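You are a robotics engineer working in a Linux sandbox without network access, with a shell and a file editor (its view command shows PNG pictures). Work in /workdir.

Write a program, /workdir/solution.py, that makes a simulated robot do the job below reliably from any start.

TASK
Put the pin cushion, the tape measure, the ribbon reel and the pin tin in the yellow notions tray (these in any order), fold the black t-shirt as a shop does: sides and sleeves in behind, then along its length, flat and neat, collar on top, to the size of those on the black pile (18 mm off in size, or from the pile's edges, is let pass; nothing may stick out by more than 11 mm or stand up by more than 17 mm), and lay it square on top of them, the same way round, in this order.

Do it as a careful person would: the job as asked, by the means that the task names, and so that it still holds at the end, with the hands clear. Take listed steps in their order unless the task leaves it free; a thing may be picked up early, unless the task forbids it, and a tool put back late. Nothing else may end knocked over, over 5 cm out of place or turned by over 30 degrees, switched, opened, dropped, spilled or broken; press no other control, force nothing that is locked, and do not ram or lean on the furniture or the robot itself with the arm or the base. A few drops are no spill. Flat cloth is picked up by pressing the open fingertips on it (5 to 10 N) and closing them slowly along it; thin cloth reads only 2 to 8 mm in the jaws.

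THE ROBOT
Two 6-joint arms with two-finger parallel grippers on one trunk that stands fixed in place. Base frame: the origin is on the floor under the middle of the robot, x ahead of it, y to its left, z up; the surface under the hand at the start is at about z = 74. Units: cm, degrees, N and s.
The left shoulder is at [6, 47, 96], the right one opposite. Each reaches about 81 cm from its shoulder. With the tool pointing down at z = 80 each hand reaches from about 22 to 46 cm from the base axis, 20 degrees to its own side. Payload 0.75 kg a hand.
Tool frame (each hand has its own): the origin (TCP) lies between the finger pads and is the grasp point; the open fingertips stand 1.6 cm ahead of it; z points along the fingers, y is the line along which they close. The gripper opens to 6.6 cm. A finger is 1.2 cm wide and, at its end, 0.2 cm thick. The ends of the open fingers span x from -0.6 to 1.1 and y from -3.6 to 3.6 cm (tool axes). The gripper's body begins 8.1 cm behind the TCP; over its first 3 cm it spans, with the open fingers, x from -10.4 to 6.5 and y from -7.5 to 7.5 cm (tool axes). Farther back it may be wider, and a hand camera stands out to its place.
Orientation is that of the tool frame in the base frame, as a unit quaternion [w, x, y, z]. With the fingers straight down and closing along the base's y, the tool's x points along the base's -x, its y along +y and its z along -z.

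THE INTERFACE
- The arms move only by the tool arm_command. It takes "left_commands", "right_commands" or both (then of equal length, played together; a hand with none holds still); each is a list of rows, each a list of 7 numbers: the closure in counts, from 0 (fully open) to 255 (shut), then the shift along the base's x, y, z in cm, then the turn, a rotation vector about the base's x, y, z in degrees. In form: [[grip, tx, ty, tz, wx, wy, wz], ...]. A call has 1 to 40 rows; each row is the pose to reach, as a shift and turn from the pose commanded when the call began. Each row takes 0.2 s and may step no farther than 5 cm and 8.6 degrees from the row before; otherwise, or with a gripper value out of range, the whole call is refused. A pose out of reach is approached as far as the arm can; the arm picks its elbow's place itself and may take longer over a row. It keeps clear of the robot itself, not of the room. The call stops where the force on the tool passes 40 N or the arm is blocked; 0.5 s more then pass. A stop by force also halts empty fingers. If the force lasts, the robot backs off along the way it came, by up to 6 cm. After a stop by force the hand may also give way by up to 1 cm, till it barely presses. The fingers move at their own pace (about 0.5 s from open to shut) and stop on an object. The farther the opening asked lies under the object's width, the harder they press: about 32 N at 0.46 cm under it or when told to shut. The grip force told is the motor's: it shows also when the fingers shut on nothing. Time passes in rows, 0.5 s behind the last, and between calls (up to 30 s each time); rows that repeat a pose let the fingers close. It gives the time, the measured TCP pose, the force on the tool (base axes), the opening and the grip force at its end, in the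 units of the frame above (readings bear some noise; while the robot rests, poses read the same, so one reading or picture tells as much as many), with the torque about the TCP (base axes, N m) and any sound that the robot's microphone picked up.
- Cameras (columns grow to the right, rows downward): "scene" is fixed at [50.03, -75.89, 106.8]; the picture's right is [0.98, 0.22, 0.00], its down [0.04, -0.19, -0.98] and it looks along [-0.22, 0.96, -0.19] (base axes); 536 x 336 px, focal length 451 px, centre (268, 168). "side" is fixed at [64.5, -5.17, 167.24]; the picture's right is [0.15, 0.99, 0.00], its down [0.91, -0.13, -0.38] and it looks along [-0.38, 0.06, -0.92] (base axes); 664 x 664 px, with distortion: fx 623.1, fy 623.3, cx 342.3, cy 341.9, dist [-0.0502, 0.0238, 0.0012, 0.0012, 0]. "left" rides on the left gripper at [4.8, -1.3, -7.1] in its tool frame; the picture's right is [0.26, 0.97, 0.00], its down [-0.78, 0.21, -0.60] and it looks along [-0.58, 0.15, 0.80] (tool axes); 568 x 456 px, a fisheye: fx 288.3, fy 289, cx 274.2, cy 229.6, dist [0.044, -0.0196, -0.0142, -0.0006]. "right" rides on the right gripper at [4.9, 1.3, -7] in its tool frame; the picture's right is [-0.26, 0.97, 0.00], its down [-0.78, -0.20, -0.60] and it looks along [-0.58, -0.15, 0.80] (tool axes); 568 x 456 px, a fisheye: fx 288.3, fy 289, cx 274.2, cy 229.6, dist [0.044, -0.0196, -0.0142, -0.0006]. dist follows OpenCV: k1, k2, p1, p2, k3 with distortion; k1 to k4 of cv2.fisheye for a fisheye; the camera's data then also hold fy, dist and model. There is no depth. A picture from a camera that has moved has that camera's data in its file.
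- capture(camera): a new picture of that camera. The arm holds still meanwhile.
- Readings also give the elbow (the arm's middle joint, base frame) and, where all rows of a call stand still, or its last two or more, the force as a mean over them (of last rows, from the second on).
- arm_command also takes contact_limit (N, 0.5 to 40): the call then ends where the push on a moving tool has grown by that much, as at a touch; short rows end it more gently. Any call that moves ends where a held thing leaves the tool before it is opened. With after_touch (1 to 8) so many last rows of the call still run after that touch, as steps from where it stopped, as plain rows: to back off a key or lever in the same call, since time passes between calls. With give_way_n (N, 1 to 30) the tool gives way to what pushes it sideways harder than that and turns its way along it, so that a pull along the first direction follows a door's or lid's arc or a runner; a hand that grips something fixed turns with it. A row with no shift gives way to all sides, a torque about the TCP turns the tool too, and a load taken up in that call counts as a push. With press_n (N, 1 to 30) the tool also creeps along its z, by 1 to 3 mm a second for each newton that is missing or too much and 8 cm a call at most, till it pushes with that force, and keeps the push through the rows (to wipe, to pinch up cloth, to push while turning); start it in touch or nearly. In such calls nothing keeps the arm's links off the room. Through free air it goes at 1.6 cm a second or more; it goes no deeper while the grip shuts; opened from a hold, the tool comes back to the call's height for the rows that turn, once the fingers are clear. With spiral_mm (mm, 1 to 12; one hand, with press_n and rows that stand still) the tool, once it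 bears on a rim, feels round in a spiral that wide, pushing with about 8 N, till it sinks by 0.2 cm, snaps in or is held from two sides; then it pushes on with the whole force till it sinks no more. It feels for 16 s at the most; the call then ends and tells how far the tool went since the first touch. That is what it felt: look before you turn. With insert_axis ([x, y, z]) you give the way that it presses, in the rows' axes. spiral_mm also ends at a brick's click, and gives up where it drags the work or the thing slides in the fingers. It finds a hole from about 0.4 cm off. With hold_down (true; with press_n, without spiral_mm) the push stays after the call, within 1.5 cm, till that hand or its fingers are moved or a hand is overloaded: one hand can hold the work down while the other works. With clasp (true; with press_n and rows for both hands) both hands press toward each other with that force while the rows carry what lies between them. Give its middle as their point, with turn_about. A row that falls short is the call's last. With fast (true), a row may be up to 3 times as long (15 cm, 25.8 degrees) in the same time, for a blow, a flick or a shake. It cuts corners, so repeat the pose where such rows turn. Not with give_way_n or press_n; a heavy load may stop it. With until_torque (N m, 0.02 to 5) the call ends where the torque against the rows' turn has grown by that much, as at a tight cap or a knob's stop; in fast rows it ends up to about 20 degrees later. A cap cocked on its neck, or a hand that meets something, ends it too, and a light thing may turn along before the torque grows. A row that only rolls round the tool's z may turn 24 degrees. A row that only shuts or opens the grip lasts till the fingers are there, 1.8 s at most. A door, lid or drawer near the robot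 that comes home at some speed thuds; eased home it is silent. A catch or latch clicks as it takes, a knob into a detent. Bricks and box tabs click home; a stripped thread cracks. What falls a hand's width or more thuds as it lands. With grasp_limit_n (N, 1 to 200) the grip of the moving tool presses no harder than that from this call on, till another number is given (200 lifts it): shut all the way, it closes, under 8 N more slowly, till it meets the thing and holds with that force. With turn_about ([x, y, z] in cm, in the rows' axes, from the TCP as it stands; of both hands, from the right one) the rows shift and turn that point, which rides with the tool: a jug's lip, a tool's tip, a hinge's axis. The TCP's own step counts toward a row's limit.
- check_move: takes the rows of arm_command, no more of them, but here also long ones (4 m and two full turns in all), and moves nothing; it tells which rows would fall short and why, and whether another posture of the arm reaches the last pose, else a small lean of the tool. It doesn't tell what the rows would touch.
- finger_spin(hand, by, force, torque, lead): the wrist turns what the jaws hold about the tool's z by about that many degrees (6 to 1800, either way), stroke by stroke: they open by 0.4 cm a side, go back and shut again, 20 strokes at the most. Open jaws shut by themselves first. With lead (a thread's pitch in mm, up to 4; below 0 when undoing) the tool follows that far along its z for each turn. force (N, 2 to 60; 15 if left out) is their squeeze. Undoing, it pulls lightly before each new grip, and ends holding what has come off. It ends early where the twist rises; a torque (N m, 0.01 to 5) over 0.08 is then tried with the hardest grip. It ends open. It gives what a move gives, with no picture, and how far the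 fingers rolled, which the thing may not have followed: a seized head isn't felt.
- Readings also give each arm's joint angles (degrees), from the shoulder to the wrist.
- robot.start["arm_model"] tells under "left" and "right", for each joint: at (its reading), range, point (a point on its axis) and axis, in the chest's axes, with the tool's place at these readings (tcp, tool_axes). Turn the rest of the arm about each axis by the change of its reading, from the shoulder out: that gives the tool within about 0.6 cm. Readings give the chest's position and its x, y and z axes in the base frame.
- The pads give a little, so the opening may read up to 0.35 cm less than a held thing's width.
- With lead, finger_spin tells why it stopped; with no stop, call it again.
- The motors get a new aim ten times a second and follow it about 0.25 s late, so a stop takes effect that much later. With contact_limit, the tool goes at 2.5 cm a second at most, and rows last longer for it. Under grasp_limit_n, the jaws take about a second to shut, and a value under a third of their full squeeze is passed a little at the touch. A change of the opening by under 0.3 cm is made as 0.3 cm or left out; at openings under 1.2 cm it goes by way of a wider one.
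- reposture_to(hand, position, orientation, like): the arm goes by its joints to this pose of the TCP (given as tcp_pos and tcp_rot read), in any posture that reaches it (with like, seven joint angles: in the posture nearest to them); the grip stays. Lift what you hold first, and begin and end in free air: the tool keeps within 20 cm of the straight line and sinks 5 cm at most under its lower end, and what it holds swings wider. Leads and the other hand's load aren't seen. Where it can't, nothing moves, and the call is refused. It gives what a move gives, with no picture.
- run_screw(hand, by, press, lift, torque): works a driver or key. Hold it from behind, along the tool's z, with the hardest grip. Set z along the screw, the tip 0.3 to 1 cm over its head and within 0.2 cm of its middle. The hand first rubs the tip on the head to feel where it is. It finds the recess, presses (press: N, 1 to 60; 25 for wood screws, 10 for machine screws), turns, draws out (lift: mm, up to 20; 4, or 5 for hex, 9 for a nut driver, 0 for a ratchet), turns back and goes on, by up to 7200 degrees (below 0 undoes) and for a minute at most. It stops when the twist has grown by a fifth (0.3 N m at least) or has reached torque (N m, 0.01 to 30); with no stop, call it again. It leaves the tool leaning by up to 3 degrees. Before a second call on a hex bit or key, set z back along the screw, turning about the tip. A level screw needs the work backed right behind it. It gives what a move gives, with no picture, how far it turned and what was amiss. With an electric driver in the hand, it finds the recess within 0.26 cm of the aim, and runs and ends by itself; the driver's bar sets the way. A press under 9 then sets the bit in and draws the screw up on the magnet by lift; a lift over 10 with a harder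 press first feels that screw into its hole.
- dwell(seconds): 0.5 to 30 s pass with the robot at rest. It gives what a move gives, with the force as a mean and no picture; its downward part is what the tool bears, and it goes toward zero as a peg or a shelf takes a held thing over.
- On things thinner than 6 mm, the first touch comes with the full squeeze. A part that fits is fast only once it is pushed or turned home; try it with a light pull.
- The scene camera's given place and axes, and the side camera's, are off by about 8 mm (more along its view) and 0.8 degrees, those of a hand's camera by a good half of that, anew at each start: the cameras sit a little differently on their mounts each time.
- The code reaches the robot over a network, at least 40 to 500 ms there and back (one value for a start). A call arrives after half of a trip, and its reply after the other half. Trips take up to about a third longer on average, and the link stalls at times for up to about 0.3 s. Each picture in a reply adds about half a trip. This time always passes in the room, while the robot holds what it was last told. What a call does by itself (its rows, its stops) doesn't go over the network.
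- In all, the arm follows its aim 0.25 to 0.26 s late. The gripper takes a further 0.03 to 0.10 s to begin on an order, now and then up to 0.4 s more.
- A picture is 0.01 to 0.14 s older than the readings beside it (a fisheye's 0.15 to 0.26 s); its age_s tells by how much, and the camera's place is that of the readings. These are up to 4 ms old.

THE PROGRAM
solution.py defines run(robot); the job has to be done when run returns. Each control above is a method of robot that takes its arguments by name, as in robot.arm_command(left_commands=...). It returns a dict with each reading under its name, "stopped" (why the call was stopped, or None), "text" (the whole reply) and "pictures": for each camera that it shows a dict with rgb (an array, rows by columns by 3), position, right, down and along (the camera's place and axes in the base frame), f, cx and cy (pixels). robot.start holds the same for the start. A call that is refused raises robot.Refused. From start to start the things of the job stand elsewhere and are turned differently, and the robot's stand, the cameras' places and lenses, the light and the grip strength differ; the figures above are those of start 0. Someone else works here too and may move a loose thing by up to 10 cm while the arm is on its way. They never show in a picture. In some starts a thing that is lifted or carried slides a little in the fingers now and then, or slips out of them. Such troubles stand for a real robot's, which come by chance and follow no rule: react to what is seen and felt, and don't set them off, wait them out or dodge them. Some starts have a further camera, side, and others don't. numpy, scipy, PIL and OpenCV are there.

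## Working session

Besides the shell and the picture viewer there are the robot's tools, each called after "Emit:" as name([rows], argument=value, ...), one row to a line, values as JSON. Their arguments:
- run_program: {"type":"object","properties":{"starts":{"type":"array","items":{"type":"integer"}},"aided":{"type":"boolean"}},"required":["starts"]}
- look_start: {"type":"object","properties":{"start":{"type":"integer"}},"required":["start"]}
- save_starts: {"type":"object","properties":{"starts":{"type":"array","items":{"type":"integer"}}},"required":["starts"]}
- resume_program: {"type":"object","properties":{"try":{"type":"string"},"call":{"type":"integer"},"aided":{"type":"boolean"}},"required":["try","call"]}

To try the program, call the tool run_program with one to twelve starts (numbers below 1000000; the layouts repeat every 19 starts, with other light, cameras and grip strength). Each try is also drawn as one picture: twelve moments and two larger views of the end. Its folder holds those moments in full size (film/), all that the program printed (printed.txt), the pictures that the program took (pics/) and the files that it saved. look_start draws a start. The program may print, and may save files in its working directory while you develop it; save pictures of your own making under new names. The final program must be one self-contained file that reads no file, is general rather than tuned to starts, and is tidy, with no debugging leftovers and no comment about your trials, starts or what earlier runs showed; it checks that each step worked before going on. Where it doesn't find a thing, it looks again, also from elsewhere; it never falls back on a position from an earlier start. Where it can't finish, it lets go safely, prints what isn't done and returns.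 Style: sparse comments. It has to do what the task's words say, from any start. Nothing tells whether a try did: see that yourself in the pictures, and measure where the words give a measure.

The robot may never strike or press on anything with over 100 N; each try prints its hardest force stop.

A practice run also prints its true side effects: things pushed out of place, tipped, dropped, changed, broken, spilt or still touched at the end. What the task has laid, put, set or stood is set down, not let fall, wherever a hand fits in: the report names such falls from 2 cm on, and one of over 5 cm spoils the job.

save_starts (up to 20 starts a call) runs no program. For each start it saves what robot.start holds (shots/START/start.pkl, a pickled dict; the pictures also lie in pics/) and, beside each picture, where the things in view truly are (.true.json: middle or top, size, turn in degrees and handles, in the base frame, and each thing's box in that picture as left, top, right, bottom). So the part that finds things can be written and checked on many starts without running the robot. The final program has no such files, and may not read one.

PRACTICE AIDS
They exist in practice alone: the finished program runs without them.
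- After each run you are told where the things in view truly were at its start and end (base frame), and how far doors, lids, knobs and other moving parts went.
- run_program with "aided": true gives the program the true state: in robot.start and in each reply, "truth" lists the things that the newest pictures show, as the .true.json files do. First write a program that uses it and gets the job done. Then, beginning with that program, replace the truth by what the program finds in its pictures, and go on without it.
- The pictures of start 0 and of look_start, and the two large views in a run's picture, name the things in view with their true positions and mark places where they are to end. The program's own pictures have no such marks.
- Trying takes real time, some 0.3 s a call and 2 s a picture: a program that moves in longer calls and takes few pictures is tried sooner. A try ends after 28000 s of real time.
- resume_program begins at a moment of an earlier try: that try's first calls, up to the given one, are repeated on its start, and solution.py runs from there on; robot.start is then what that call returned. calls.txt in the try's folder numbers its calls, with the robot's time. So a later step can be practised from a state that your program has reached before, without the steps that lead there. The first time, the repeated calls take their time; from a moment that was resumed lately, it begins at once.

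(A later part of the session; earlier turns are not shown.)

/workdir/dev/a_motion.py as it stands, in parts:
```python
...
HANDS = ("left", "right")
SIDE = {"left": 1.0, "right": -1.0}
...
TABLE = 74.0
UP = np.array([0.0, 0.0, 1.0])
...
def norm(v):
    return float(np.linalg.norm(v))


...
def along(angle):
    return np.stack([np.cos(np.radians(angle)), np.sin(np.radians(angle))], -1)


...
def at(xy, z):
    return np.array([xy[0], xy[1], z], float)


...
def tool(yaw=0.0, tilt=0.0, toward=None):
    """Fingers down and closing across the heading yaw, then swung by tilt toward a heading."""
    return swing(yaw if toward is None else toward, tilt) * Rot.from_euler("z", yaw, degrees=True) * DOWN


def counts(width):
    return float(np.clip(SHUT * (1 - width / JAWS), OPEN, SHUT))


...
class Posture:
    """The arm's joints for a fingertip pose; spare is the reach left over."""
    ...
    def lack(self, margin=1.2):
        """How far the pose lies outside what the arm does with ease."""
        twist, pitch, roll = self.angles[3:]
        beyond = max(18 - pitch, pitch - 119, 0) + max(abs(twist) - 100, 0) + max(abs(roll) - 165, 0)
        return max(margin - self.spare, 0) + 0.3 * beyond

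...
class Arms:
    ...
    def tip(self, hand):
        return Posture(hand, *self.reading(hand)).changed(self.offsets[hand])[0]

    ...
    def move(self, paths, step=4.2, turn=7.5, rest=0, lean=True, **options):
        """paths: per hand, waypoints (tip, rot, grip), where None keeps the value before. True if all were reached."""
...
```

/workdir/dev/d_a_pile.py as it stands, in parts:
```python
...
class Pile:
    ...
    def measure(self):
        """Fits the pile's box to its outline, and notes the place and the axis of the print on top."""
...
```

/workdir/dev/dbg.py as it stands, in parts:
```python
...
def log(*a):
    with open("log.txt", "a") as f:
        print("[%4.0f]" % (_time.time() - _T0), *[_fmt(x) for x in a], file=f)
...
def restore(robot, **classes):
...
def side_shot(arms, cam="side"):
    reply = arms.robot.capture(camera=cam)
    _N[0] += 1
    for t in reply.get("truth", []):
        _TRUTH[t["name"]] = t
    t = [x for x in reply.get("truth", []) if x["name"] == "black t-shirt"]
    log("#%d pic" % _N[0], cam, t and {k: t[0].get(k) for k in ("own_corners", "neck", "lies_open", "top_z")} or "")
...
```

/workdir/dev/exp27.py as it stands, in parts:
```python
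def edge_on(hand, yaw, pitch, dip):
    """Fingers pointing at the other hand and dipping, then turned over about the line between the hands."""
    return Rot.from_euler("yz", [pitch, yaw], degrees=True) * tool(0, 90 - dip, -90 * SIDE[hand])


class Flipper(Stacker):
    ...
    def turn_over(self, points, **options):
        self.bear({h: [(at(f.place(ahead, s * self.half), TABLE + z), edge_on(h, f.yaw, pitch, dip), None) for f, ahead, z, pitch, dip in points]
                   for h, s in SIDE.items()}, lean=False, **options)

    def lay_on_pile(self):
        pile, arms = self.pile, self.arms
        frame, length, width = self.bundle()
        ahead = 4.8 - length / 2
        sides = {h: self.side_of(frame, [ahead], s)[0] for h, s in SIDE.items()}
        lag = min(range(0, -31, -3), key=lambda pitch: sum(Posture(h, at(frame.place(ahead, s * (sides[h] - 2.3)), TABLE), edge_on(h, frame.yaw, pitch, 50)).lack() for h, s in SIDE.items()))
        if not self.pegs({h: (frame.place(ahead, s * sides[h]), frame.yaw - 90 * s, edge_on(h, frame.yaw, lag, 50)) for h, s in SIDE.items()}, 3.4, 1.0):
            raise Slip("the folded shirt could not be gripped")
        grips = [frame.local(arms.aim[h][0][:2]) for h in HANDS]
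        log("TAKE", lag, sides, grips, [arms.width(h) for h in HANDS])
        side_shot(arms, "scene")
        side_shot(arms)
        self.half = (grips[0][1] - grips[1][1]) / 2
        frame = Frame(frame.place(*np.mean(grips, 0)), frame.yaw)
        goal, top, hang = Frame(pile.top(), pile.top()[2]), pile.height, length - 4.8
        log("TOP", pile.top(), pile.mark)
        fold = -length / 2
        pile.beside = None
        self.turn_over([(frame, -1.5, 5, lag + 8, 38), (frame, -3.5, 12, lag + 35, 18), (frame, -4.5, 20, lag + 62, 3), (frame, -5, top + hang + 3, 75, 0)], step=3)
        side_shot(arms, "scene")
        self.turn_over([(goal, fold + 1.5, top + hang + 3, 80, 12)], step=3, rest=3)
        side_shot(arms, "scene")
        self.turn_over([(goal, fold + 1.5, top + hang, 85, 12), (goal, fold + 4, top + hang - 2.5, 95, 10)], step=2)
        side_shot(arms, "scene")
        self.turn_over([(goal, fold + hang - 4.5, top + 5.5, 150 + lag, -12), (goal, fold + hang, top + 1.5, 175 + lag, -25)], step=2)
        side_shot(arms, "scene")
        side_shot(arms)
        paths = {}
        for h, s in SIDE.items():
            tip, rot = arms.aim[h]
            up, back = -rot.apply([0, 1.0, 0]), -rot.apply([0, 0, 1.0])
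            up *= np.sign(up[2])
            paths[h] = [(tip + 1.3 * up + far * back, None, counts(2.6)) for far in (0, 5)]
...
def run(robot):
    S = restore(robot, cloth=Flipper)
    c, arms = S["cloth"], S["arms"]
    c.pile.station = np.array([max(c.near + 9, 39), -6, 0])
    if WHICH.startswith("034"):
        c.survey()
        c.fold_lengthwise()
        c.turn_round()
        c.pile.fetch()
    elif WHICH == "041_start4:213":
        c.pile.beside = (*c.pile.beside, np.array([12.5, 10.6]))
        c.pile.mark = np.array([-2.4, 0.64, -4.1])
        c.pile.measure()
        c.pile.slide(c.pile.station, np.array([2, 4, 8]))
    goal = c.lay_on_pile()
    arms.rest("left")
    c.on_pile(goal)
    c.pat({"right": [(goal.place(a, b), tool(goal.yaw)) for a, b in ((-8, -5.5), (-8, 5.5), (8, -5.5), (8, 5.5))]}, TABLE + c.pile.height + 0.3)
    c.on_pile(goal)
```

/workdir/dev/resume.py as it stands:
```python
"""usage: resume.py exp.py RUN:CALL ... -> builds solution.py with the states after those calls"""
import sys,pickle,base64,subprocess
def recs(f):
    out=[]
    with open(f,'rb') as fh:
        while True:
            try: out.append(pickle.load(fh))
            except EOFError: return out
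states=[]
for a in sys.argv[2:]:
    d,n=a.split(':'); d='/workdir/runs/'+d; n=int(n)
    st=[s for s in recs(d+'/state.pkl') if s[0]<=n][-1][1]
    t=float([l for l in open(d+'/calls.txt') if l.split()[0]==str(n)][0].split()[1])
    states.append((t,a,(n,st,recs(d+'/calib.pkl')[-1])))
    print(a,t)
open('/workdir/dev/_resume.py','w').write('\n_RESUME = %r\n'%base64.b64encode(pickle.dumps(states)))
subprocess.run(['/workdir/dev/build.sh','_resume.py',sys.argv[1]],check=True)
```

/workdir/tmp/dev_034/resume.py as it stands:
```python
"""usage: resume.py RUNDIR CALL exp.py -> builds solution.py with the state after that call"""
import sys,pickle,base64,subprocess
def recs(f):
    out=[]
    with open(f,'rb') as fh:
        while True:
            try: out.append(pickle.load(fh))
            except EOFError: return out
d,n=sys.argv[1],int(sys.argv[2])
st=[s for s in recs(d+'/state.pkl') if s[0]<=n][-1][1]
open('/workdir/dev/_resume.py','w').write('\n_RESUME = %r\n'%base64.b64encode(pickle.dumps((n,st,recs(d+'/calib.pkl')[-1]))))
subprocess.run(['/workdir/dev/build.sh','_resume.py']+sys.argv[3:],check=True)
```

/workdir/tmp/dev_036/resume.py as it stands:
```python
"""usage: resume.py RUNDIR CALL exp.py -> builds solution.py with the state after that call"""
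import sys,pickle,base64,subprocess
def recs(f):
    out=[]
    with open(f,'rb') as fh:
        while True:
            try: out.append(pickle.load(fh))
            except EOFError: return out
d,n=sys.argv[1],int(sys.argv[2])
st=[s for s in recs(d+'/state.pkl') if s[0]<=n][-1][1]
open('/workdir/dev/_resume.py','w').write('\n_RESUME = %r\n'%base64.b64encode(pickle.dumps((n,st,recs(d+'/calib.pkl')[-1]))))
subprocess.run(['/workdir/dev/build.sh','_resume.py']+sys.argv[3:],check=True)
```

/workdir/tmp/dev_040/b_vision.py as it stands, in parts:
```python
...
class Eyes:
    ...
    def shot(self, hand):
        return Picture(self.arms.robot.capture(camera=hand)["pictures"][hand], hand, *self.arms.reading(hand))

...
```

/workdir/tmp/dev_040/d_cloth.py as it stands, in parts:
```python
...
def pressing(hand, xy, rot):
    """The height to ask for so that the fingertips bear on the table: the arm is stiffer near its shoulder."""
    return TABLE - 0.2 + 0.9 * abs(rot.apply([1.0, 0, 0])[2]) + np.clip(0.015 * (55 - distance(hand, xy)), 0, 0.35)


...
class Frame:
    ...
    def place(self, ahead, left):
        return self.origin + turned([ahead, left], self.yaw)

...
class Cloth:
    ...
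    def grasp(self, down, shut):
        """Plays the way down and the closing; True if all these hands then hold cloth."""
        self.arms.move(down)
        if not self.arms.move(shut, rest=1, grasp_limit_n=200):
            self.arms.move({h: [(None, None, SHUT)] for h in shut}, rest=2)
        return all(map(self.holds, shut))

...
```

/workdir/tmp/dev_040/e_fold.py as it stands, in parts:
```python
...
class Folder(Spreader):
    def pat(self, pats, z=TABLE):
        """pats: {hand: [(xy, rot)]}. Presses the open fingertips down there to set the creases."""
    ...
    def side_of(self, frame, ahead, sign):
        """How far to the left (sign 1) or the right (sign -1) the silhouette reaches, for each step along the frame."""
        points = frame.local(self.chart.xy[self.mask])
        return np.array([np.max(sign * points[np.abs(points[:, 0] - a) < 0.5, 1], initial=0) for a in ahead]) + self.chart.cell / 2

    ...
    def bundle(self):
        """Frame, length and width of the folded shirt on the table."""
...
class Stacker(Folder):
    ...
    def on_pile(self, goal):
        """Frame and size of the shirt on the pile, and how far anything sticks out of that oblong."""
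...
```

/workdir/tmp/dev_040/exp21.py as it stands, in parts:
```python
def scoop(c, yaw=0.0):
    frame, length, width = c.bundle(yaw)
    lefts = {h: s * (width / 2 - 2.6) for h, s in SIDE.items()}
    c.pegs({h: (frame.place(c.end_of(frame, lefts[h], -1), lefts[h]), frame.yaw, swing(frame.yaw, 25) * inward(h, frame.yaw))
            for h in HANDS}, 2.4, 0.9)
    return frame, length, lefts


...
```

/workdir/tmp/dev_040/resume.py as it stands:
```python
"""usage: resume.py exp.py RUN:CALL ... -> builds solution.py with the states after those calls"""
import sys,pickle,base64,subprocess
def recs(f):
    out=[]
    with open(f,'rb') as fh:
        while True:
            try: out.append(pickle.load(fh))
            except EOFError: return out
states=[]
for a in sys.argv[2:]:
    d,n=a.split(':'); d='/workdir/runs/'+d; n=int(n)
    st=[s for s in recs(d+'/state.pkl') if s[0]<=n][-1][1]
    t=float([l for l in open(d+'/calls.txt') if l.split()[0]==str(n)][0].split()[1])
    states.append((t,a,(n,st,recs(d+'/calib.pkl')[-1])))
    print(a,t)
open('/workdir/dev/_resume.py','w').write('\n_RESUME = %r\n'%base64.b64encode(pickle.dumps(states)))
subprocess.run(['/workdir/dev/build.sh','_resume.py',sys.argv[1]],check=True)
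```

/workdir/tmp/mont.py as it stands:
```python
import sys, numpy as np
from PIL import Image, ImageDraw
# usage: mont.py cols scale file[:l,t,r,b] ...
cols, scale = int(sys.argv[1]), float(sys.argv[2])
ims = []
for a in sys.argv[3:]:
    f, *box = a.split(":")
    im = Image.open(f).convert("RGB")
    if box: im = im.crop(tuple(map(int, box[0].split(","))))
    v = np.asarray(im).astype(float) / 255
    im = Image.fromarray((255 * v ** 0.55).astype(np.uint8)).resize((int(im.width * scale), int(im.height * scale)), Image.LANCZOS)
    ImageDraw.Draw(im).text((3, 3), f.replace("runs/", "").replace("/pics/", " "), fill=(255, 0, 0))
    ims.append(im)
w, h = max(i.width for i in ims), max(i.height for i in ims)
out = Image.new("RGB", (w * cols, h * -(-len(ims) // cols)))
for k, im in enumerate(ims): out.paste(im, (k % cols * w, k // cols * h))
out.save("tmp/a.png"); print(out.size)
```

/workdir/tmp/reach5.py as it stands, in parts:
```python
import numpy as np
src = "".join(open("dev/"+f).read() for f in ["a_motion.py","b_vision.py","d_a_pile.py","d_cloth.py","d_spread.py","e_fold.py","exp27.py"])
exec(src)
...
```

```bash
cd /workdir; awk '/BUNDLE/{f=1} f' runs/042_start4/log.txt | cut -c1-210 | head -48; grep -E "PILE|PUSH" runs/042_start4/log.txt | cut -c1-200; python tmp/mont.py 4 1.3 $(ls runs/042_start4/pics/*scene.png | grep -v /000 | head -6 | sed 's/$/:110,20,400,330/') $(ls runs/042_start4/pics/*side.png | grep -v /000 | sed -n '2,3p' | sed 's/$/:170,200,460,510/')
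```

```text
[ 753] BUNDLE [66.36, 0.11] -1.98 24.98 21.07 11.18
[ 755] #234 pic side {'own_corners': [[54.3, 5.4, 74.6], [54.6, -3.9, 74.5], [66.8, 2.0, 75.4], [66.0, -4.5, 75.2]], 'neck': [55.1, -0.9, 74.2], 'lies_open': 0.27, 'top_z': 78.4}
[ 760] #235 t=449.9 l 15 to [59.1, 10.4, 75.3] tilt 40 err [0.1, 0.1, 0.4] F [-4, 1, 1] w 4.37   
[ 760] #235 t=449.9 r 15 to [58.4, -8.8, 75.3] tilt 40 err [0.3, 0.2, 0.4] F [-5, -2, 3] w 4.39   
[ 777] #236 t=451.5 l 5 to [58.8, 8.9, 73.9] tilt 40 err [0.4, 0.1, 0.8] F [-5, 3, 4] w 0.21 {'grasp_limit_n': 200}  
[ 777] #236 t=451.5 r 5 to [58.3, -7.3, 73.9] tilt 40 err [0.7, -0.0, 0.7] F [-4, -3, 5] w 0.0 {'grasp_limit_n': 200}  
[ 803] #237 t=453.1 r 5 to [58.5, -8.4, 75.6] tilt 40 err [0.3, 0.1, 0.5] F [-8, -5, 5] w 5.41   
[ 827] #238 t=454.7 r 5 to [58.3, -6.5, 73.8] tilt 40 err [0.7, -0.1, 0.7] F [-5, -3, 6] w 0.0 {'grasp_limit_n': 200}  
[ 849] #239 t=456.3 r 5 to [58.6, -8.1, 75.8] tilt 40 err [0.5, 0.1, 0.6] F [-9, -7, 8] w 6.39   
[ 867] #240 t=457.8 r 5 to [58.4, -5.7, 73.7] tilt 40 err [0.9, 0.1, 1.2] F [-4, -3, 8] w 0.41 {'grasp_limit_n': 200}  
[ 867] TAKE -9 {'left': 10.78, 'right': 9.94} [[-7.82, 8.48], [-7.76, -6.11]] [0.21, 0.41]
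[ 869] #241 pic scene {'own_corners': [[54.3, 4.4, 74.4], [54.7, -2.6, 74.7], [66.9, 2.0, 75.4], [66.2, -4.3, 75.2]], 'neck': [55.4, -0.9, 74.1], 'lies_open': 0.25, 'top_z': 78.2}
[ 873] #242 pic side {'own_corners': [[54.3, 4.4, 74.4], [54.7, -2.6, 74.7], [66.9, 2.0, 75.4], [66.2, -4.3, 75.2]], 'neck': [55.4, -0.9, 74.1], 'lies_open': 0.25, 'top_z': 78.2}
[ 873] TOP [38.58, -5.48, -4.73] [-2.4, 0.64, -4.1]
[ 934] #243 t=461.9 l 16 to [53.9, 9.0, 103.4] tilt 90 err [0.2, -0.1, 0.2] F [4, -1, -2] w 0.21   
[ 934] #243 t=461.9 r 16 to [53.4, -5.6, 103.4] tilt 89 err [0.4, 0.2, 0.1] F [5, 2, -2] w 0.39   
[ 935] #244 pic scene {'own_corners': [[50.4, 4.3, 101.5], [49.2, -6.1, 101.7], [49.6, -1.6, 89.6], [53.7, -0.8, 94.6]], 'neck': [51.5, -9.7, 93.8], 'lies_open': 0.13, 'top_z': 107.3}
[ 970] #245 t=465.2 l 13 to [28.2, 2.7, 103.4] tilt 87 err [0.0, -0.2, 0.4] F [2, -2, -1] w 0.21   
[ 970] #245 t=465.2 r 13 to [27.0, -11.8, 103.4] tilt 87 err [0.4, 0.3, 0.4] F [2, 2, -2] w 0.37   
[ 971] #246 pic scene {'own_corners': [[23.8, -1.5, 101.9], [22.8, -12.2, 102.2], [22.8, -7.5, 89.9], [26.4, -6.1, 94.4]], 'neck': [25.0, -15.7, 94.1], 'lies_open': 0.13, 'top_z': 107.5}
[ 988] #247 t=466.7 l 4 to [30.7, 2.5, 97.9] tilt 90 err [-0.0, -0.0, 0.1] F [-2, 1, 1] w 0.21   
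[ 988] #247 t=466.7 r 4 to [29.5, -12.0, 97.9] tilt 90 err [0.1, 0.3, 0.1] F [-2, -1, 1] w 0.37   
[ 990] #248 pic scene {'own_corners': [[26.3, -1.8, 96.7], [25.1, -12.3, 97.2], [21.9, -8.5, 85.7], [18.2, -13.0, 79.2]], 'neck': [26.0, -16.0, 88.6], 'lies_open': 0.13, 'top_z': 102.1}
[1037] #249 t=470.4 l 14 to [46.9, 1.2, 81.7] tilt 65 err [0.0, -0.1, 0.3] F [-2, 1, 1] w 0.21   
[1037] #249 t=470.4 r 14 to [45.6, -13.4, 81.7] tilt 65 err [-0.0, 0.2, -0.0] F [-5, 0, 1] w 0.39   
[1038] #250 pic scene {'own_corners': [[43.4, -4.1, 83.9], [44.1, -12.6, 84.9], [33.9, -7.1, 85.6], [22.4, -6.0, 64.6]], 'neck': [35.4, -17.7, 82.7], 'lies_open': 0.28, 'top_z': 86.1}
[1041] #251 pic side {'own_corners': [[43.4, -4.2, 83.9], [44.1, -12.6, 85.0], [33.8, -7.2, 85.6], [22.2, -6.1, 64.6]], 'neck': [35.4, -17.7, 82.7], 'lies_open': 0.28, 'top_z': 86.1}
[1064] #252 t=477.6 l 32 to [46.6, 8.5, 93.0] tilt 45 err [0.4, -0.1, 0.5] F [5, -2, -2] w 2.6   
[1064] #252 t=477.6 r 32 to [44.2, -20.5, 93.0] tilt 45 err [0.4, 0.3, 0.4] F [2, 0, -2] w 2.58   
[1067] #253 t=480.0 l 9 to [34.0, 32.0, 104.0] tilt 0 err [0.1, 0.1, 0.3] F [2, 0, 2] w 6.6   
[1070] #254 t=482.8 r 11 to [32.9, -10.1, 111.0] tilt 1 err [0.2, 0.2, 0.0] F [-4, -5, -4] w 6.58   
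[1073] #255 pic right {'own_corners': [[43.3, -2.8, 82.4], [44.3, -13.0, 84.4], [33.6, -6.6, 85.4], [23.1, -5.9, 63.9]], 'neck': [34.8, -17.9, 82.6], 'lies_open': 0.29, 'top_z': 86.1}
[1073] ONPILE [-0.42, -1.06] 7.44 [21.93, 20.81] 1.19 0
[1074] #256 pic side {'own_corners': [[43.3, -2.8, 82.4], [44.3, -13.0, 84.4], [33.6, -6.6, 85.4], [23.1, -5.9, 63.9]], 'neck': [34.8, -17.9, 82.6], 'lies_open': 0.29, 'top_z': 86.1}
[1075] #257 pic scene {'own_corners': [[43.3, -2.8, 82.4], [44.3, -13.0, 84.4], [33.6, -6.6, 85.4], [23.1, -5.9, 63.9]], 'neck': [34.8, -17.9, 82.6], 'lies_open': 0.29, 'top_z': 86.1}
[1138] #258 t=491.8 r 40 to [47.0, -0.7, 86.2] tilt 10 err [0.3, 0.3, -0.3] F [0, 1, -2] w 4.88   
[1142] #259 t=494.4 r 10 to [32.9, -10.1, 111.0] tilt 1 err [0.3, 0.1, -0.1] F [0, 0, -2] w 6.37   
[1144] #260 pic right {'own_corners': [[43.6, -2.6, 81.2], [45.1, -12.9, 84.6], [34.3, -5.0, 84.5], [23.7, -5.5, 63.3]], 'neck': [34.2, -18.0, 82.5], 'lies_open': 0.29, 'top_z': 85.8}
[1144] ONPILE [-0.44, -1.06] 6.58 [21.86, 20.94] 0.93 0
[1146] #261 pic side {'own_corners': [[43.6, -2.6, 81.2], [45.1, -12.9, 84.6], [34.3, -5.0, 84.5], [23.7, -5.5, 63.3]], 'neck': [34.2, -18.0, 82.5], 'lies_open': 0.29, 'top_z': 85.8}
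[1146] #262 pic scene {'own_corners': [[43.6, -2.6, 81.2], [45.1, -12.9, 84.6], [34.3, -5.0, 84.5], [23.7, -5.5, 63.3]], 'neck': [34.2, -18.0, 82.5], 'lies_open': 0.29, 'top_z': 85.8}
[ 588] PILE [44.67, -33.37, 1.75] [22.07, 19.81] [42.59, -45.06, 75.28, 93.18, 6.6] [[45.7, -34.7, 3.0], [45.0, -34.0, 4.0], [44.3, -33.9, 3.0]]
[ 589] PUSH [1.0, 2.3, 14.0, 14.0] expect [41.28, -19.79, -1.75]
[ 624] PILE [43.47, -19.82, 1.07] [22.07, 19.81] [43.51, -31.05, 74.68, 88.25, 6.6] [[44.5, -21.0, 2.0], [43.9, -20.5, 3.0], [43.3, -20.4, 1.0]]
[ 624] PUSH [1.0, 2.3, 14.0, 14.0] expect [40.25, -6.2, -2.43]
[ 698] PILE [42.45, -6.61, -0.17] [22.07, 19.81] [42.26, -17.55, 74.43, 87.57, 6.6] [[43.3, -7.7, 0.0], [43.0, -7.5, 1.0], [42.5, -7.2, -1.0]]
[ 698] PUSH [2.0, -4.6, -14.0, 3.0] expect [39.56, -5.81, -2.65]
[ 747] PILE [38.11, -5.37, -3.64] [22.07, 19.83] [52.17, -11.01, 74.53, 177.97, 1.73] [[39.2, -6.8, -4.0], [38.7, -6.6, -3.0], [38.1, -5.8, -6.0]]
[1073] ONPILE [-0.42, -1.06] 7.44 [21.93, 20.81] 1.19 0
[1144] ONPILE [-0.44, -1.06] 6.58 [21.86, 20.94] 0.93 0
(1508, 806)
```

View /workdir/tmp/a.png

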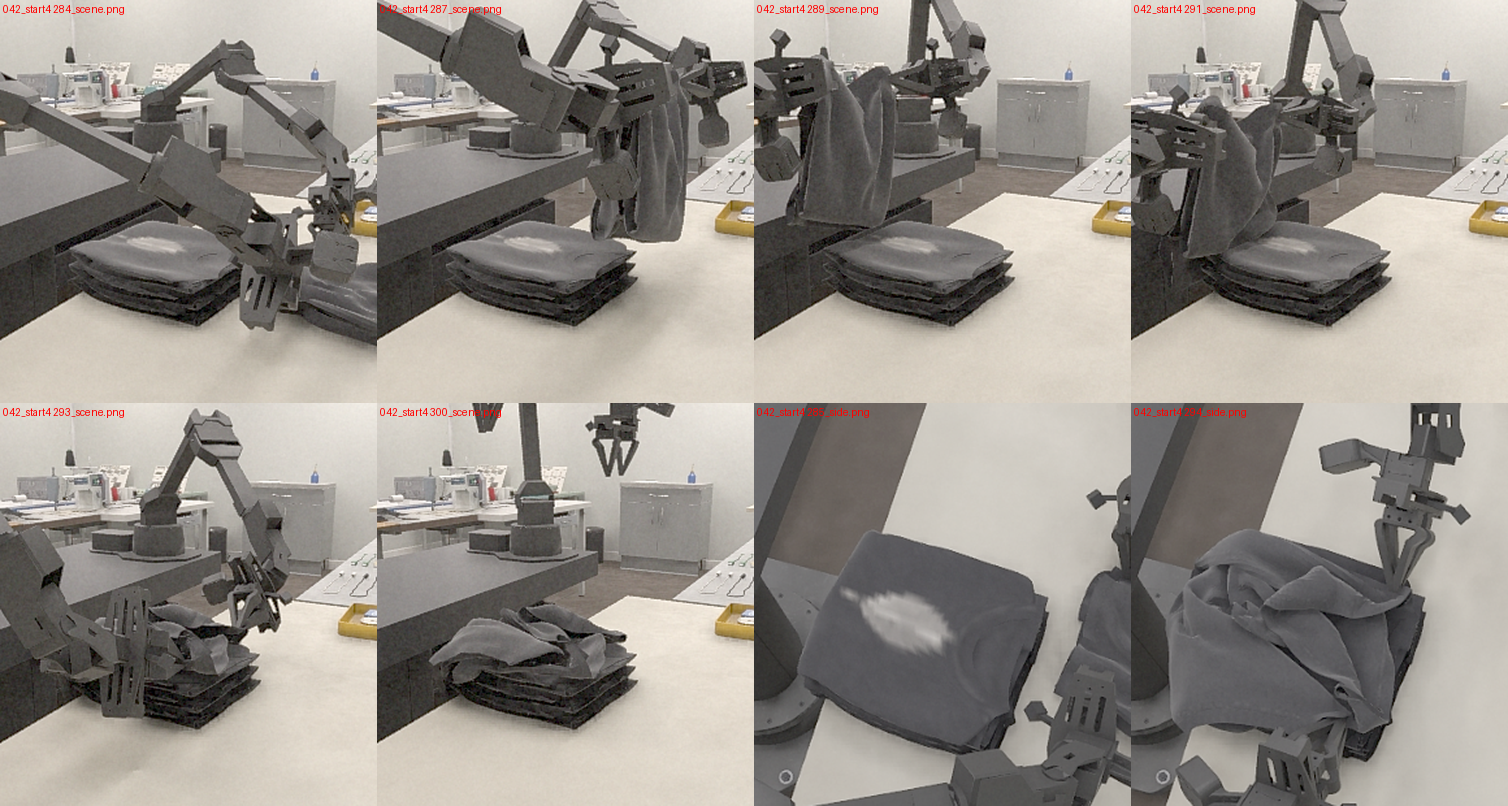

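```bash
cd /workdir; cat > dev/exp28.py <<'EOF'


def run(robot):
    S = restore(robot, cloth=Flipper)
    c, arms, eyes = S["cloth"], S["arms"], S["eyes"]
    frame, length, width = c.bundle()
    ahead = 4.8 - length / 2
    down, half, shut, up = {}, {}, {}, {}
    for h, s in SIDE.items():
        dip, opening, margin, share, press = VARIANT[h]
        side = c.side_of(frame, [ahead], s)[0]
        onward = at(along(frame.yaw - 90 * s), 0)
        edge = frame.place(ahead, s * side)
        end = at(edge, TABLE) + (share * opening - margin) * onward
        lag = min(range(0, -37, -3), key=lambda pitch: Posture(h, end, edge_on(h, frame.yaw, pitch, dip)).lack())
        rot = edge_on(h, frame.yaw, lag, dip)
        closing = rot.apply([0, 1.0, 0]); closing *= np.sign(closing @ onward)
        outer = at(edge, pressing(h, edge, rot) - press) - margin * onward
        down[h] = [(outer + opening / 2 * closing + dz * UP, rot, counts(opening)) for dz in (7, 2.5, 1.0, 0)]
        rows = [(outer + share * k * opening * onward + (1 - k) * opening / 2 * closing, None, counts(opening * (1 - k))) for k in np.linspace(0, 1, 7)[1:]]
        half[h], shut[h] = rows[:3], rows[3:]
        end = rows[-1][0]
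        up[h] = [(end + [-1.5, 0, 5], edge_on(h, frame.yaw, lag + 8, min(dip, 45)), None), (end + [-3.5, 0, 12], edge_on(h, frame.yaw, lag + 35, 18), None)]
        log("VAR", h, VARIANT[h], lag, side)
    arms.move(down, rest=2)
    [eyes.shot(h) for h in HANDS]
    arms.move(half, rest=1, grasp_limit_n=200)
    [eyes.shot(h) for h in HANDS]
    arms.move(shut, rest=2)
    [eyes.shot(h) for h in HANDS]
    arms.move(up, lean=False, step=3, rest=2)
    [eyes.shot(h) for h in HANDS]
    side_shot(arms, "scene")
EOF
cat > tmp/var.sh <<'EOF'
#!/bin/sh
# var.sh "python defs" exp STATE
cd /workdir; (cat dev/exp27.py; echo "$1"; cat dev/$2) > dev/_var.py; python dev/resume.py _var.py $3
EOF
chmod +x tmp/var.sh; tmp/var.sh "VARIANT={'left':(50,6.4,1.0,0.75,0.5),'right':(72,6.0,0.8,0.62,0.5)}" exp28.py 042_start4:234
```

```text
042_start4:234 446.3
```

Emit:
resume_program(try="042_start4", call=234, aided=true)

```text
start 4: the program ran to its end; ended at 459 s after 17 calls; force stops 1, the hardest at 40 N; side effects: fold pile was pushed out of place; fold tee is still touched; picture: runs/043_start4/film.png
truly, at the start (base frame, cm): pin cushion middle [43.3, 22.3, 75.6], turned -124.0 degrees; yellow notions tray top [62.5, 7.5, 74.4], turned 89.0 degrees; tape measure middle [36.3, 7.7, 75.0], turned -33.0 degrees; ribbon reel middle [34.8, 20.1, 75.1], turned -114.0 degrees; pin tin middle [47.8, 2.2, 75.0], turned -110.0 degrees; black t-shirt middle [52.1, -31.8, 77.0], its own corners (two of the hem, then the upper outer ends) [[44.0, -32.1, 74.2], [51.8, -34.9, 74.4], [53.3, -40.4, 74.1], [44.2, -24.8, 74.1]], the middle of its top edge [62.3, -31.4, 74.9], 18% lying open; notions tray middle [62.5, 7.5, 75.5], turned -91.0 degrees
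truly, at the end (base frame, cm): pin cushion middle [68.5, 36.3, 76.0], turned -99.0 degrees; yellow notions tray top [64.3, 39.4, 74.4], turned 91.0 degrees; tape measure middle [68.1, 43.2, 75.4], turned 16.0 degrees; ribbon reel middle [61.8, 36.1, 75.5], turned -82.0 degrees; pin tin middle [61.3, 43.2, 75.4], turned -94.0 degrees; black t-shirt middle [59.4, -0.8, 78.8], its own corners (two of the hem, then the upper outer ends) [[49.5, 5.0, 85.7], [49.6, -5.2, 84.4], [58.5, 2.1, 77.4], [59.0, -4.3, 78.9]], the middle of its top edge [49.4, -1.2, 83.4], 22% lying open; folded black t-shirt middle [38.1, -5.8, 79.2], turned -96.0 degrees; folded black t-shirt middle [38.7, -6.6, 77.1], turned -93.0 degrees; folded black t-shirt middle [39.2, -6.8, 75.0], turned -94.0 degrees; notions tray middle [64.3, 39.4, 75.5], turned -89.0 degrees
```

```bash
cd /workdir; cat > tmp/g.sh <<'EOF'
#!/bin/sh
cd /workdir; R=$(ls -d runs/$1_*); awk '/VAR/{f=1} f' $R/log.txt | grep -vE "pic (left|right)" | cut -c8-200
python tmp/mont.py 5 1.25 $(ls $R/pics/*left.png | tail -4 | sed 's/$/:160,70,400,300/') $(ls $R/pics/*scene.png | tail -1 | sed 's/$/:210,90,450,320/') $(ls $R/pics/*right.png | tail -4 | sed 's/$/:160,70,400,300/')
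EOF
chmod +x tmp/g.sh; tmp/g.sh 043
```

```text
VAR left [50, 6.4, 1.0, 0.75, 0.5] -9 10.79
VAR right [72, 6.0, 0.8, 0.62, 0.5] -15 9.92
#239 t=452.1 l 18 to [58.6, 9.7, 75.5] tilt 40 err [0.2, 0.1, 0.9] F [-7, 4, 7] w 6.55   
#239 t=452.1 r 18 to [58.2, -7.5, 74.4] tilt 23 err [0.4, 0.3, 0.8] F [-3, -3, 10] w 6.0   
#242 t=453.8 l 4 to [58.8, 8.5, 74.5] tilt 40 err [0.6, 0.6, 0.9] F [-6, 6, 6] w 3.2 {'grasp_limit_n': 200}  
#242 t=453.8 r 4 to [58.3, -7.1, 74.0] tilt 23 err [0.5, -0.0, 0.8] F [-8, -6, 6] w 2.78 {'grasp_limit_n': 200}  
#245 t=455.4 l 5 to [58.9, 7.4, 73.4] tilt 41 err [0.9, 1.1, 1.4] F [3, -2, 2] w 0.62  stopped in row 4 (left hand): the force on the tool passed its limit at 40 N (the readings are from after 
#245 t=455.4 r 5 to [58.4, -6.6, 73.5] tilt 23 err [0.7, 0.2, 1.1] F [3, 2, 5] w 0.71  stopped in row 4 (left hand): the force on the tool passed its limit at 40 N (the readings are from after 
TEXT ['stops so far: 1, the hardest at 40 N', 'stopped in row 4 (left hand): the force on the tool passed its limit at 40 N (the readings are from after the stop); the commanded pose is now the
#248 t=458.6 l 12 to [55.4, 7.4, 85.4] tilt 73 err [-0.2, 0.2, -0.6] F [2, -1, 0] w 0.46   
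#248 t=458.6 r 12 to [54.9, -6.6, 85.5] tilt 73 err [-0.2, -0.1, -0.3] F [0, 1, 0] w 0.69   
#251 pic scene {'own_corners': [[49.5, 5.0, 85.7], [49.6, -5.2, 84.4], [58.5, 2.1, 77.4], [59.0, -4.3, 78.9]], 'neck': [49.4, -1.2, 83.4], 'lies_open': 0.22, 'top_z': 87.8}
(1500, 574)
```

View /workdir/tmp/a.png

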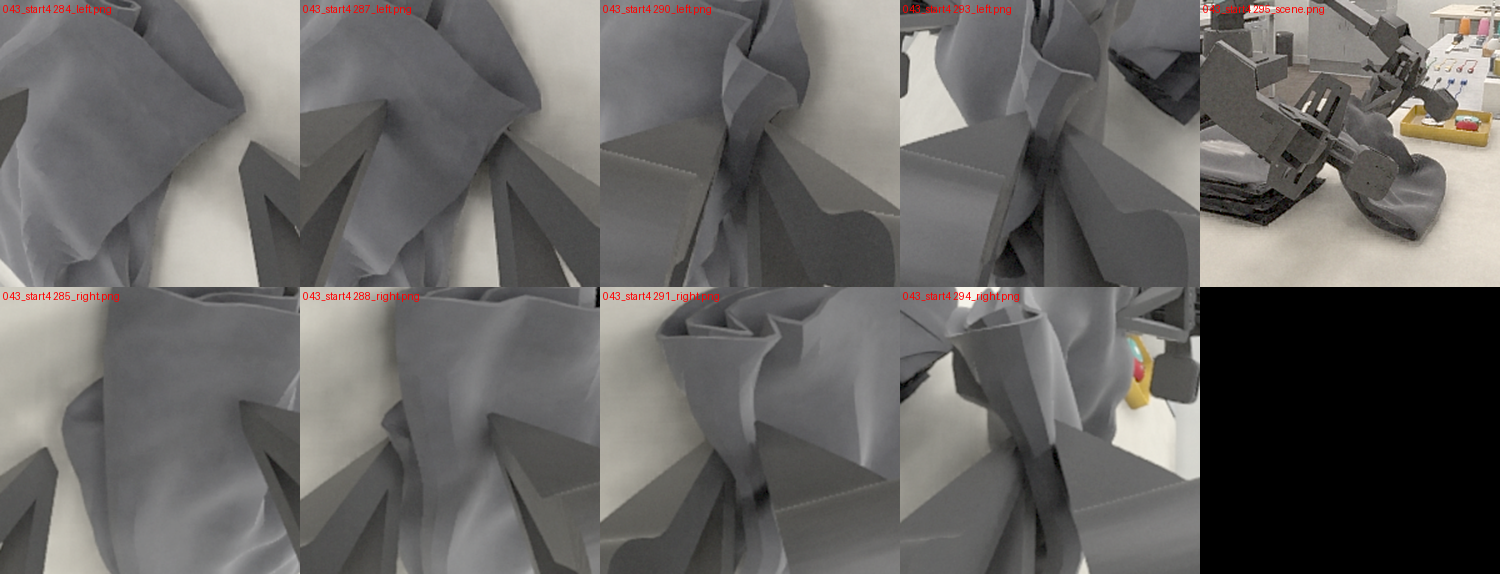

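```bash
cd /workdir; python - <<'EOF'
p='dev/exp27.py'; s=open(p).read()
a=s.index("    def lay_on_pile(self):"); b=s.index("        grips = [frame.local")
s=s[:a]+'''    def scoop(self, frame, ahead, dip=56, depth=3.6):
        down, shut, opening = {}, {}, 6.4
        sides = {h: self.side_of(frame, [ahead], s)[0] for h, s in SIDE.items()}
        lag = min(range(0, -31, -3), key=lambda pitch: sum(
            Posture(h, at(frame.place(ahead, s * (sides[h] - depth)), TABLE), edge_on(h, frame.yaw, pitch, dip)).lack() for h, s in SIDE.items()))
        for h, s in SIDE.items():
            rot = edge_on(h, frame.yaw, lag, dip)
            closing = rot.apply([0, -s, 0])

            def pose(inside, width, dz):
                xy = frame.place(ahead, s * (sides[h] - inside))
                return at(xy, pressing(h, xy, rot) + dz) + width / 2 * closing, rot, counts(width)
            down[h] = [pose(-1, opening, dz) for dz in (7, 2, 0.5, -0.5)]
            shut[h] = [pose(k * (depth + 1) - 1, (1 - k) * opening, 0.8 * max(k - 0.35, 0) - 0.5) for k in np.linspace(0, 1, 7)[1:]]
        self.grasp(down, shut)
        return lag

    def lay_on_pile(self):
        pile, arms = self.pile, self.arms
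        frame, length, width = self.bundle()
        ahead = 4.8 - length / 2
        lag = self.scoop(frame, ahead)
'''+s[b:]
s=s.replace('log("TAKE", lag, sides,','log("TAKE", lag,')
s=s.replace('''        side_shot(arms, "scene")
        side_shot(arms)
        self.half''','''        self.half''')
s=s.replace("(frame, -1.5, 5, lag + 8, 38)","(frame, -1.5, 5, lag + 8, 40)")
s=s.replace('''    if WHICH.startswith("034"):''','''    if WHICH == "042_start4:234":
        c.pile.measure()
    elif WHICH.startswith("034"):''')
s=s.replace('''    c.pat({"right": [(goal.place(a, b), tool(goal.yaw)) for a, b in ((-8, -5.5), (-8, 5.5), (8, -5.5), (8, 5.5))]}, TABLE + c.pile.height + 0.3)
    c.on_pile(goal)
''','')
open(p,'w').write(s)
EOF
python - <<'EOF'
src = "".join(open("/workdir/dev/"+f).read() for f in ["a_motion.py","b_vision.py","d_a_pile.py","d_cloth.py","d_spread.py","e_fold.py","exp27.py"])
exec(src)
for h,s in SIDE.items(): print(h, edge_on(h,0,0,56).apply([0,-s,0]).round(2))
EOF
python dev/resume.py exp27.py 042_start4:234
cat > tmp/g2.sh <<'EOF'
#!/bin/sh
cd /workdir; R=$(ls -d runs/$1_*); awk '/BUNDLE/{f=1} f' $R/log.txt | grep -vE "pic (left|right|side)" | sed -e "s/'own_corners': //; s/'lies_open.*'top_z'/top/; s/{'grasp_limit_n': 200}//" | cut -c8-170
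python tmp/mont.py 4 1.3 $(ls $R/pics/*scene.png | grep -v /000 | tail -5 | sed 's/$/:110,20,400,330/') $(ls $R/pics/*side.png | tail -2 | sed 's/$/:170,200,460,510/') $(ls $R/pics/*right.png | tail -1 | sed 's/$/:150,0,440,310/')
EOF
chmod +x tmp/g2.sh
```

```text
left [-0.   -0.83  0.56]
right [-0.    0.83  0.56]
042_start4:234 446.3
```

Emit:
resume_program(try="042_start4", call=234, aided=true)

```text
start 4: the program ran to its end; ended at 481 s after 23 calls; force stops 0; side effects: fold pile was pushed out of place; picture: runs/044_start4/film.png
truly, at the start (base frame, cm): pin cushion middle [43.3, 22.3, 75.6], turned -124.0 degrees; yellow notions tray top [62.5, 7.5, 74.4], turned 89.0 degrees; tape measure middle [36.3, 7.7, 75.0], turned -33.0 degrees; ribbon reel middle [34.8, 20.1, 75.1], turned -114.0 degrees; pin tin middle [47.8, 2.2, 75.0], turned -110.0 degrees; black t-shirt middle [52.1, -31.8, 77.0], its own corners (two of the hem, then the upper outer ends) [[44.0, -32.1, 74.2], [51.8, -34.9, 74.4], [53.3, -40.4, 74.1], [44.2, -24.8, 74.1]], the middle of its top edge [62.3, -31.4, 74.9], 18% lying open; notions tray middle [62.5, 7.5, 75.5], turned -91.0 degrees
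truly, at the end (base frame, cm): pin cushion middle [68.5, 36.3, 76.0], turned -99.0 degrees; yellow notions tray top [64.3, 39.4, 74.4], turned 91.0 degrees; tape measure middle [68.1, 43.2, 75.4], turned 16.0 degrees; ribbon reel middle [61.8, 36.1, 75.5], turned -82.0 degrees; pin tin middle [61.3, 43.2, 75.4], turned -94.0 degrees; black t-shirt middle [37.0, -5.9, 81.8], its own corners (two of the hem, then the upper outer ends) [[49.6, -2.4, 81.5], [49.5, -10.3, 81.5], [35.5, -1.9, 82.1], [34.1, -7.4, 81.5]], the middle of its top edge [46.1, -5.7, 81.4], 26% lying open; folded black t-shirt middle [38.2, -5.8, 79.2], turned -96.0 degrees; folded black t-shirt middle [38.7, -6.6, 77.1], turned -93.0 degrees; folded black t-shirt middle [39.2, -6.8, 75.0], turned -94.0 degrees; notions tray middle [64.3, 39.4, 75.5], turned -89.0 degrees
```

```bash
cd /workdir; tmp/g2.sh 044
```

```text
BUNDLE [66.36, 0.12] -1.72 24.93 21.05 11.22
#241 t=453.9 l 14 to [58.7, 9.5, 75.2] tilt 35 err [0.1, 0.2, 0.9] F [-8, 6, 9] w 6.55   
#241 t=453.9 r 14 to [58.2, -7.9, 75.2] tilt 35 err [0.3, 0.1, 1.0] F [-7, -4, 5] w 6.58   
#242 t=455.9 l 7 to [58.9, 7.6, 74.0] tilt 35 err [0.5, 0.1, 0.8] F [-6, 3, 4] w 0.44   
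#242 t=455.9 r 7 to [58.5, -6.0, 74.0] tilt 35 err [0.7, -0.0, 0.9] F [-6, -4, 6] w 0.76   
TAKE -9 [[-7.67, 7.21], [-7.67, -6.31]] [0.44, 0.76]
TOP [38.5, -5.46, -4.37] [-2.4, 0.64, -4.1]
#243 t=459.9 l 17 to [53.9, 7.7, 103.3] tilt 90 err [0.2, -0.0, 0.2] F [4, -1, -2] w 0.39   
#243 t=459.9 r 17 to [53.5, -5.8, 103.3] tilt 89 err [0.3, 0.2, -0.0] F [4, 2, -2] w 0.67   
#244 pic scene {[[50.2, 5.1, 106.3], [49.5, -3.4, 104.8], [52.4, 3.7, 93.7], [55.1, -3.3, 93.4]], 'neck': [47.4, -0.8, 103.4], top: 107.7}
#245 t=463.2 l 13 to [28.1, 2.1, 103.3] tilt 87 err [0.3, -0.1, 0.4] F [3, -2, -2] w 0.39   
#245 t=463.2 r 13 to [27.0, -11.4, 103.3] tilt 87 err [0.3, 0.2, 0.5] F [3, 2, -2] w 0.67   
#246 pic scene {[[24.5, -0.1, 106.5], [22.8, -9.0, 105.1], [26.1, -1.5, 93.6], [28.2, -8.9, 93.1]], 'neck': [21.1, -5.9, 104.1], top: 108.1}
#247 t=464.8 l 4 to [30.6, 1.9, 97.8] tilt 90 err [0.0, -0.0, 0.1] F [-2, 3, 2] w 0.39   
#247 t=464.8 r 4 to [29.5, -11.6, 97.8] tilt 90 err [0.1, 0.2, -0.0] F [-2, -3, 2] w 0.67   
#248 pic scene {[[28.0, -1.0, 100.9], [25.9, -9.0, 99.6], [28.1, -1.1, 87.4], [29.7, -8.4, 85.8]], 'neck': [23.8, -6.1, 98.2], top: 102.1}
#249 t=468.4 l 14 to [46.7, 0.7, 81.7] tilt 65 err [-0.0, -0.1, 0.3] F [-3, 2, 2] w 0.37   
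#249 t=468.4 r 14 to [45.6, -12.8, 81.7] tilt 65 err [-0.0, 0.1, -0.1] F [-2, -1, 2] w 0.67   
#250 pic scene {[[49.4, -2.3, 81.2], [49.6, -9.9, 81.5], [35.6, -1.9, 82.1], [34.1, -7.4, 81.5]], 'neck': [45.9, -5.7, 81.1], top: 85.0}
#252 t=475.8 l 32 to [46.4, 8.0, 93.0] tilt 45 err [0.5, -0.1, 0.5] F [4, -3, -1] w 2.58   
#252 t=475.8 r 32 to [44.3, -19.9, 93.0] tilt 45 err [0.4, 0.2, 0.5] F [1, 0, -1] w 2.58   
#253 t=478.1 l 9 to [34.0, 32.0, 104.0] tilt 0 err [0.1, 0.0, 0.5] F [2, 0, 1] w 6.58   
#254 t=480.9 r 11 to [32.9, -10.1, 111.0] tilt 1 err [0.3, 0.2, -0.2] F [-3, -4, -4] w 6.55   
ONPILE [-0.26, -0.36] 4.46 [23.09, 19.79] 2.57 [-3.21, -0.06]
#257 pic scene {[[49.6, -2.4, 81.5], [49.5, -10.3, 81.5], [35.5, -1.9, 82.1], [34.1, -7.4, 81.5]], 'neck': [46.1, -5.7, 81.4], top: 84.9}
(1508, 806)
```

View /workdir/tmp/a.png

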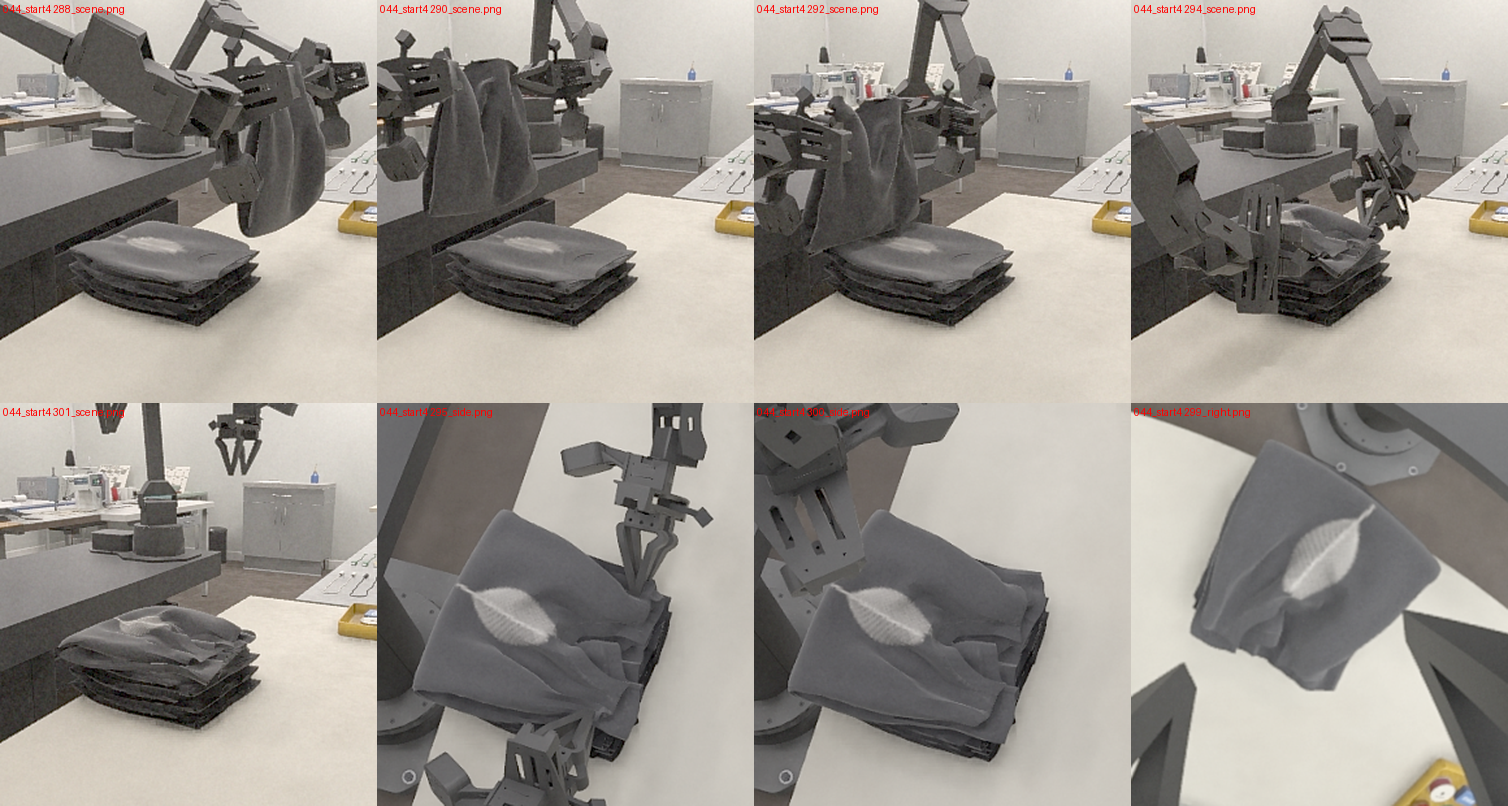

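```bash
cd /workdir; python - <<'EOF'
p='dev/exp27.py'; s=open(p).read()
s=s.replace('''        self.turn_over([(frame, -1.5, 5, lag + 8, 40), (frame, -3.5, 12, lag + 35, 18), (frame, -4.5, 20, lag + 62, 3), (frame, -5, top + hang + 3, 75, 0)], step=3)
''','''        self.turn_over([(frame, -1.5, 5, lag + 8, 40), (frame, -3.5, 12, lag + 35, 18)], step=3)
        for self.half in (7.5, 8.2, 8.9, 9.6, 10.3):
            self.turn_over([(frame, -3.5, 12, lag + 35, 18)], rest=2)
            half = norm(arms.tip("left") - arms.tip("right")) / 2
            log("TAUT", self.half, half)
            if self.half - half > 0.5:
                break
        self.half = half + 0.1
        self.turn_over([(frame, -4.5, 20, lag + 62, 3), (frame, -5, top + hang + 3, 75, 0)], step=3)
''')
s=s.replace("(goal, fold + hang, top + 1.5, 175 + lag, -25)","(goal, fold + hang + 0.8, top + 1.5, 175 + lag, -25)")
open(p,'w').write(s)
EOF
python dev/resume.py exp27.py 042_start4:234
```

```text
042_start4:234 446.3
```

Emit:
resume_program(try="042_start4", call=234, aided=true)

```text
start 4: the program ran to its end; ended at 488 s after 29 calls; force stops 0; side effects: fold pile was pushed out of place; picture: runs/045_start4/film.png
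truly, at the start (base frame, cm): pin cushion middle [43.3, 22.3, 75.6], turned -124.0 degrees; yellow notions tray top [62.5, 7.5, 74.4], turned 89.0 degrees; tape measure middle [36.3, 7.7, 75.0], turned -33.0 degrees; ribbon reel middle [34.8, 20.1, 75.1], turned -114.0 degrees; pin tin middle [47.8, 2.2, 75.0], turned -110.0 degrees; black t-shirt middle [52.1, -31.8, 77.0], its own corners (two of the hem, then the upper outer ends) [[44.0, -32.1, 74.2], [51.8, -34.9, 74.4], [53.3, -40.4, 74.1], [44.2, -24.8, 74.1]], the middle of its top edge [62.3, -31.4, 74.9], 18% lying open; notions tray middle [62.5, 7.5, 75.5], turned -91.0 degrees
truly, at the end (base frame, cm): pin cushion middle [68.5, 36.3, 76.0], turned -99.0 degrees; yellow notions tray top [64.3, 39.4, 74.4], turned 91.0 degrees; tape measure middle [68.1, 43.2, 75.4], turned 16.0 degrees; ribbon reel middle [61.8, 36.1, 75.5], turned -82.0 degrees; pin tin middle [61.3, 43.2, 75.4], turned -94.0 degrees; black t-shirt middle [37.9, -6.1, 81.6], its own corners (two of the hem, then the upper outer ends) [[51.0, -1.6, 82.4], [50.1, -12.1, 81.3], [37.3, -3.6, 82.4], [38.3, -5.6, 81.7]], the middle of its top edge [48.1, -6.8, 81.9], 29% lying open; folded black t-shirt middle [38.1, -5.8, 79.2], turned -96.0 degrees; folded black t-shirt middle [38.7, -6.6, 77.1], turned -93.0 degrees; folded black t-shirt middle [39.2, -6.8, 75.0], turned -94.0 degrees; notions tray middle [64.3, 39.4, 75.5], turned -89.0 degrees
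```

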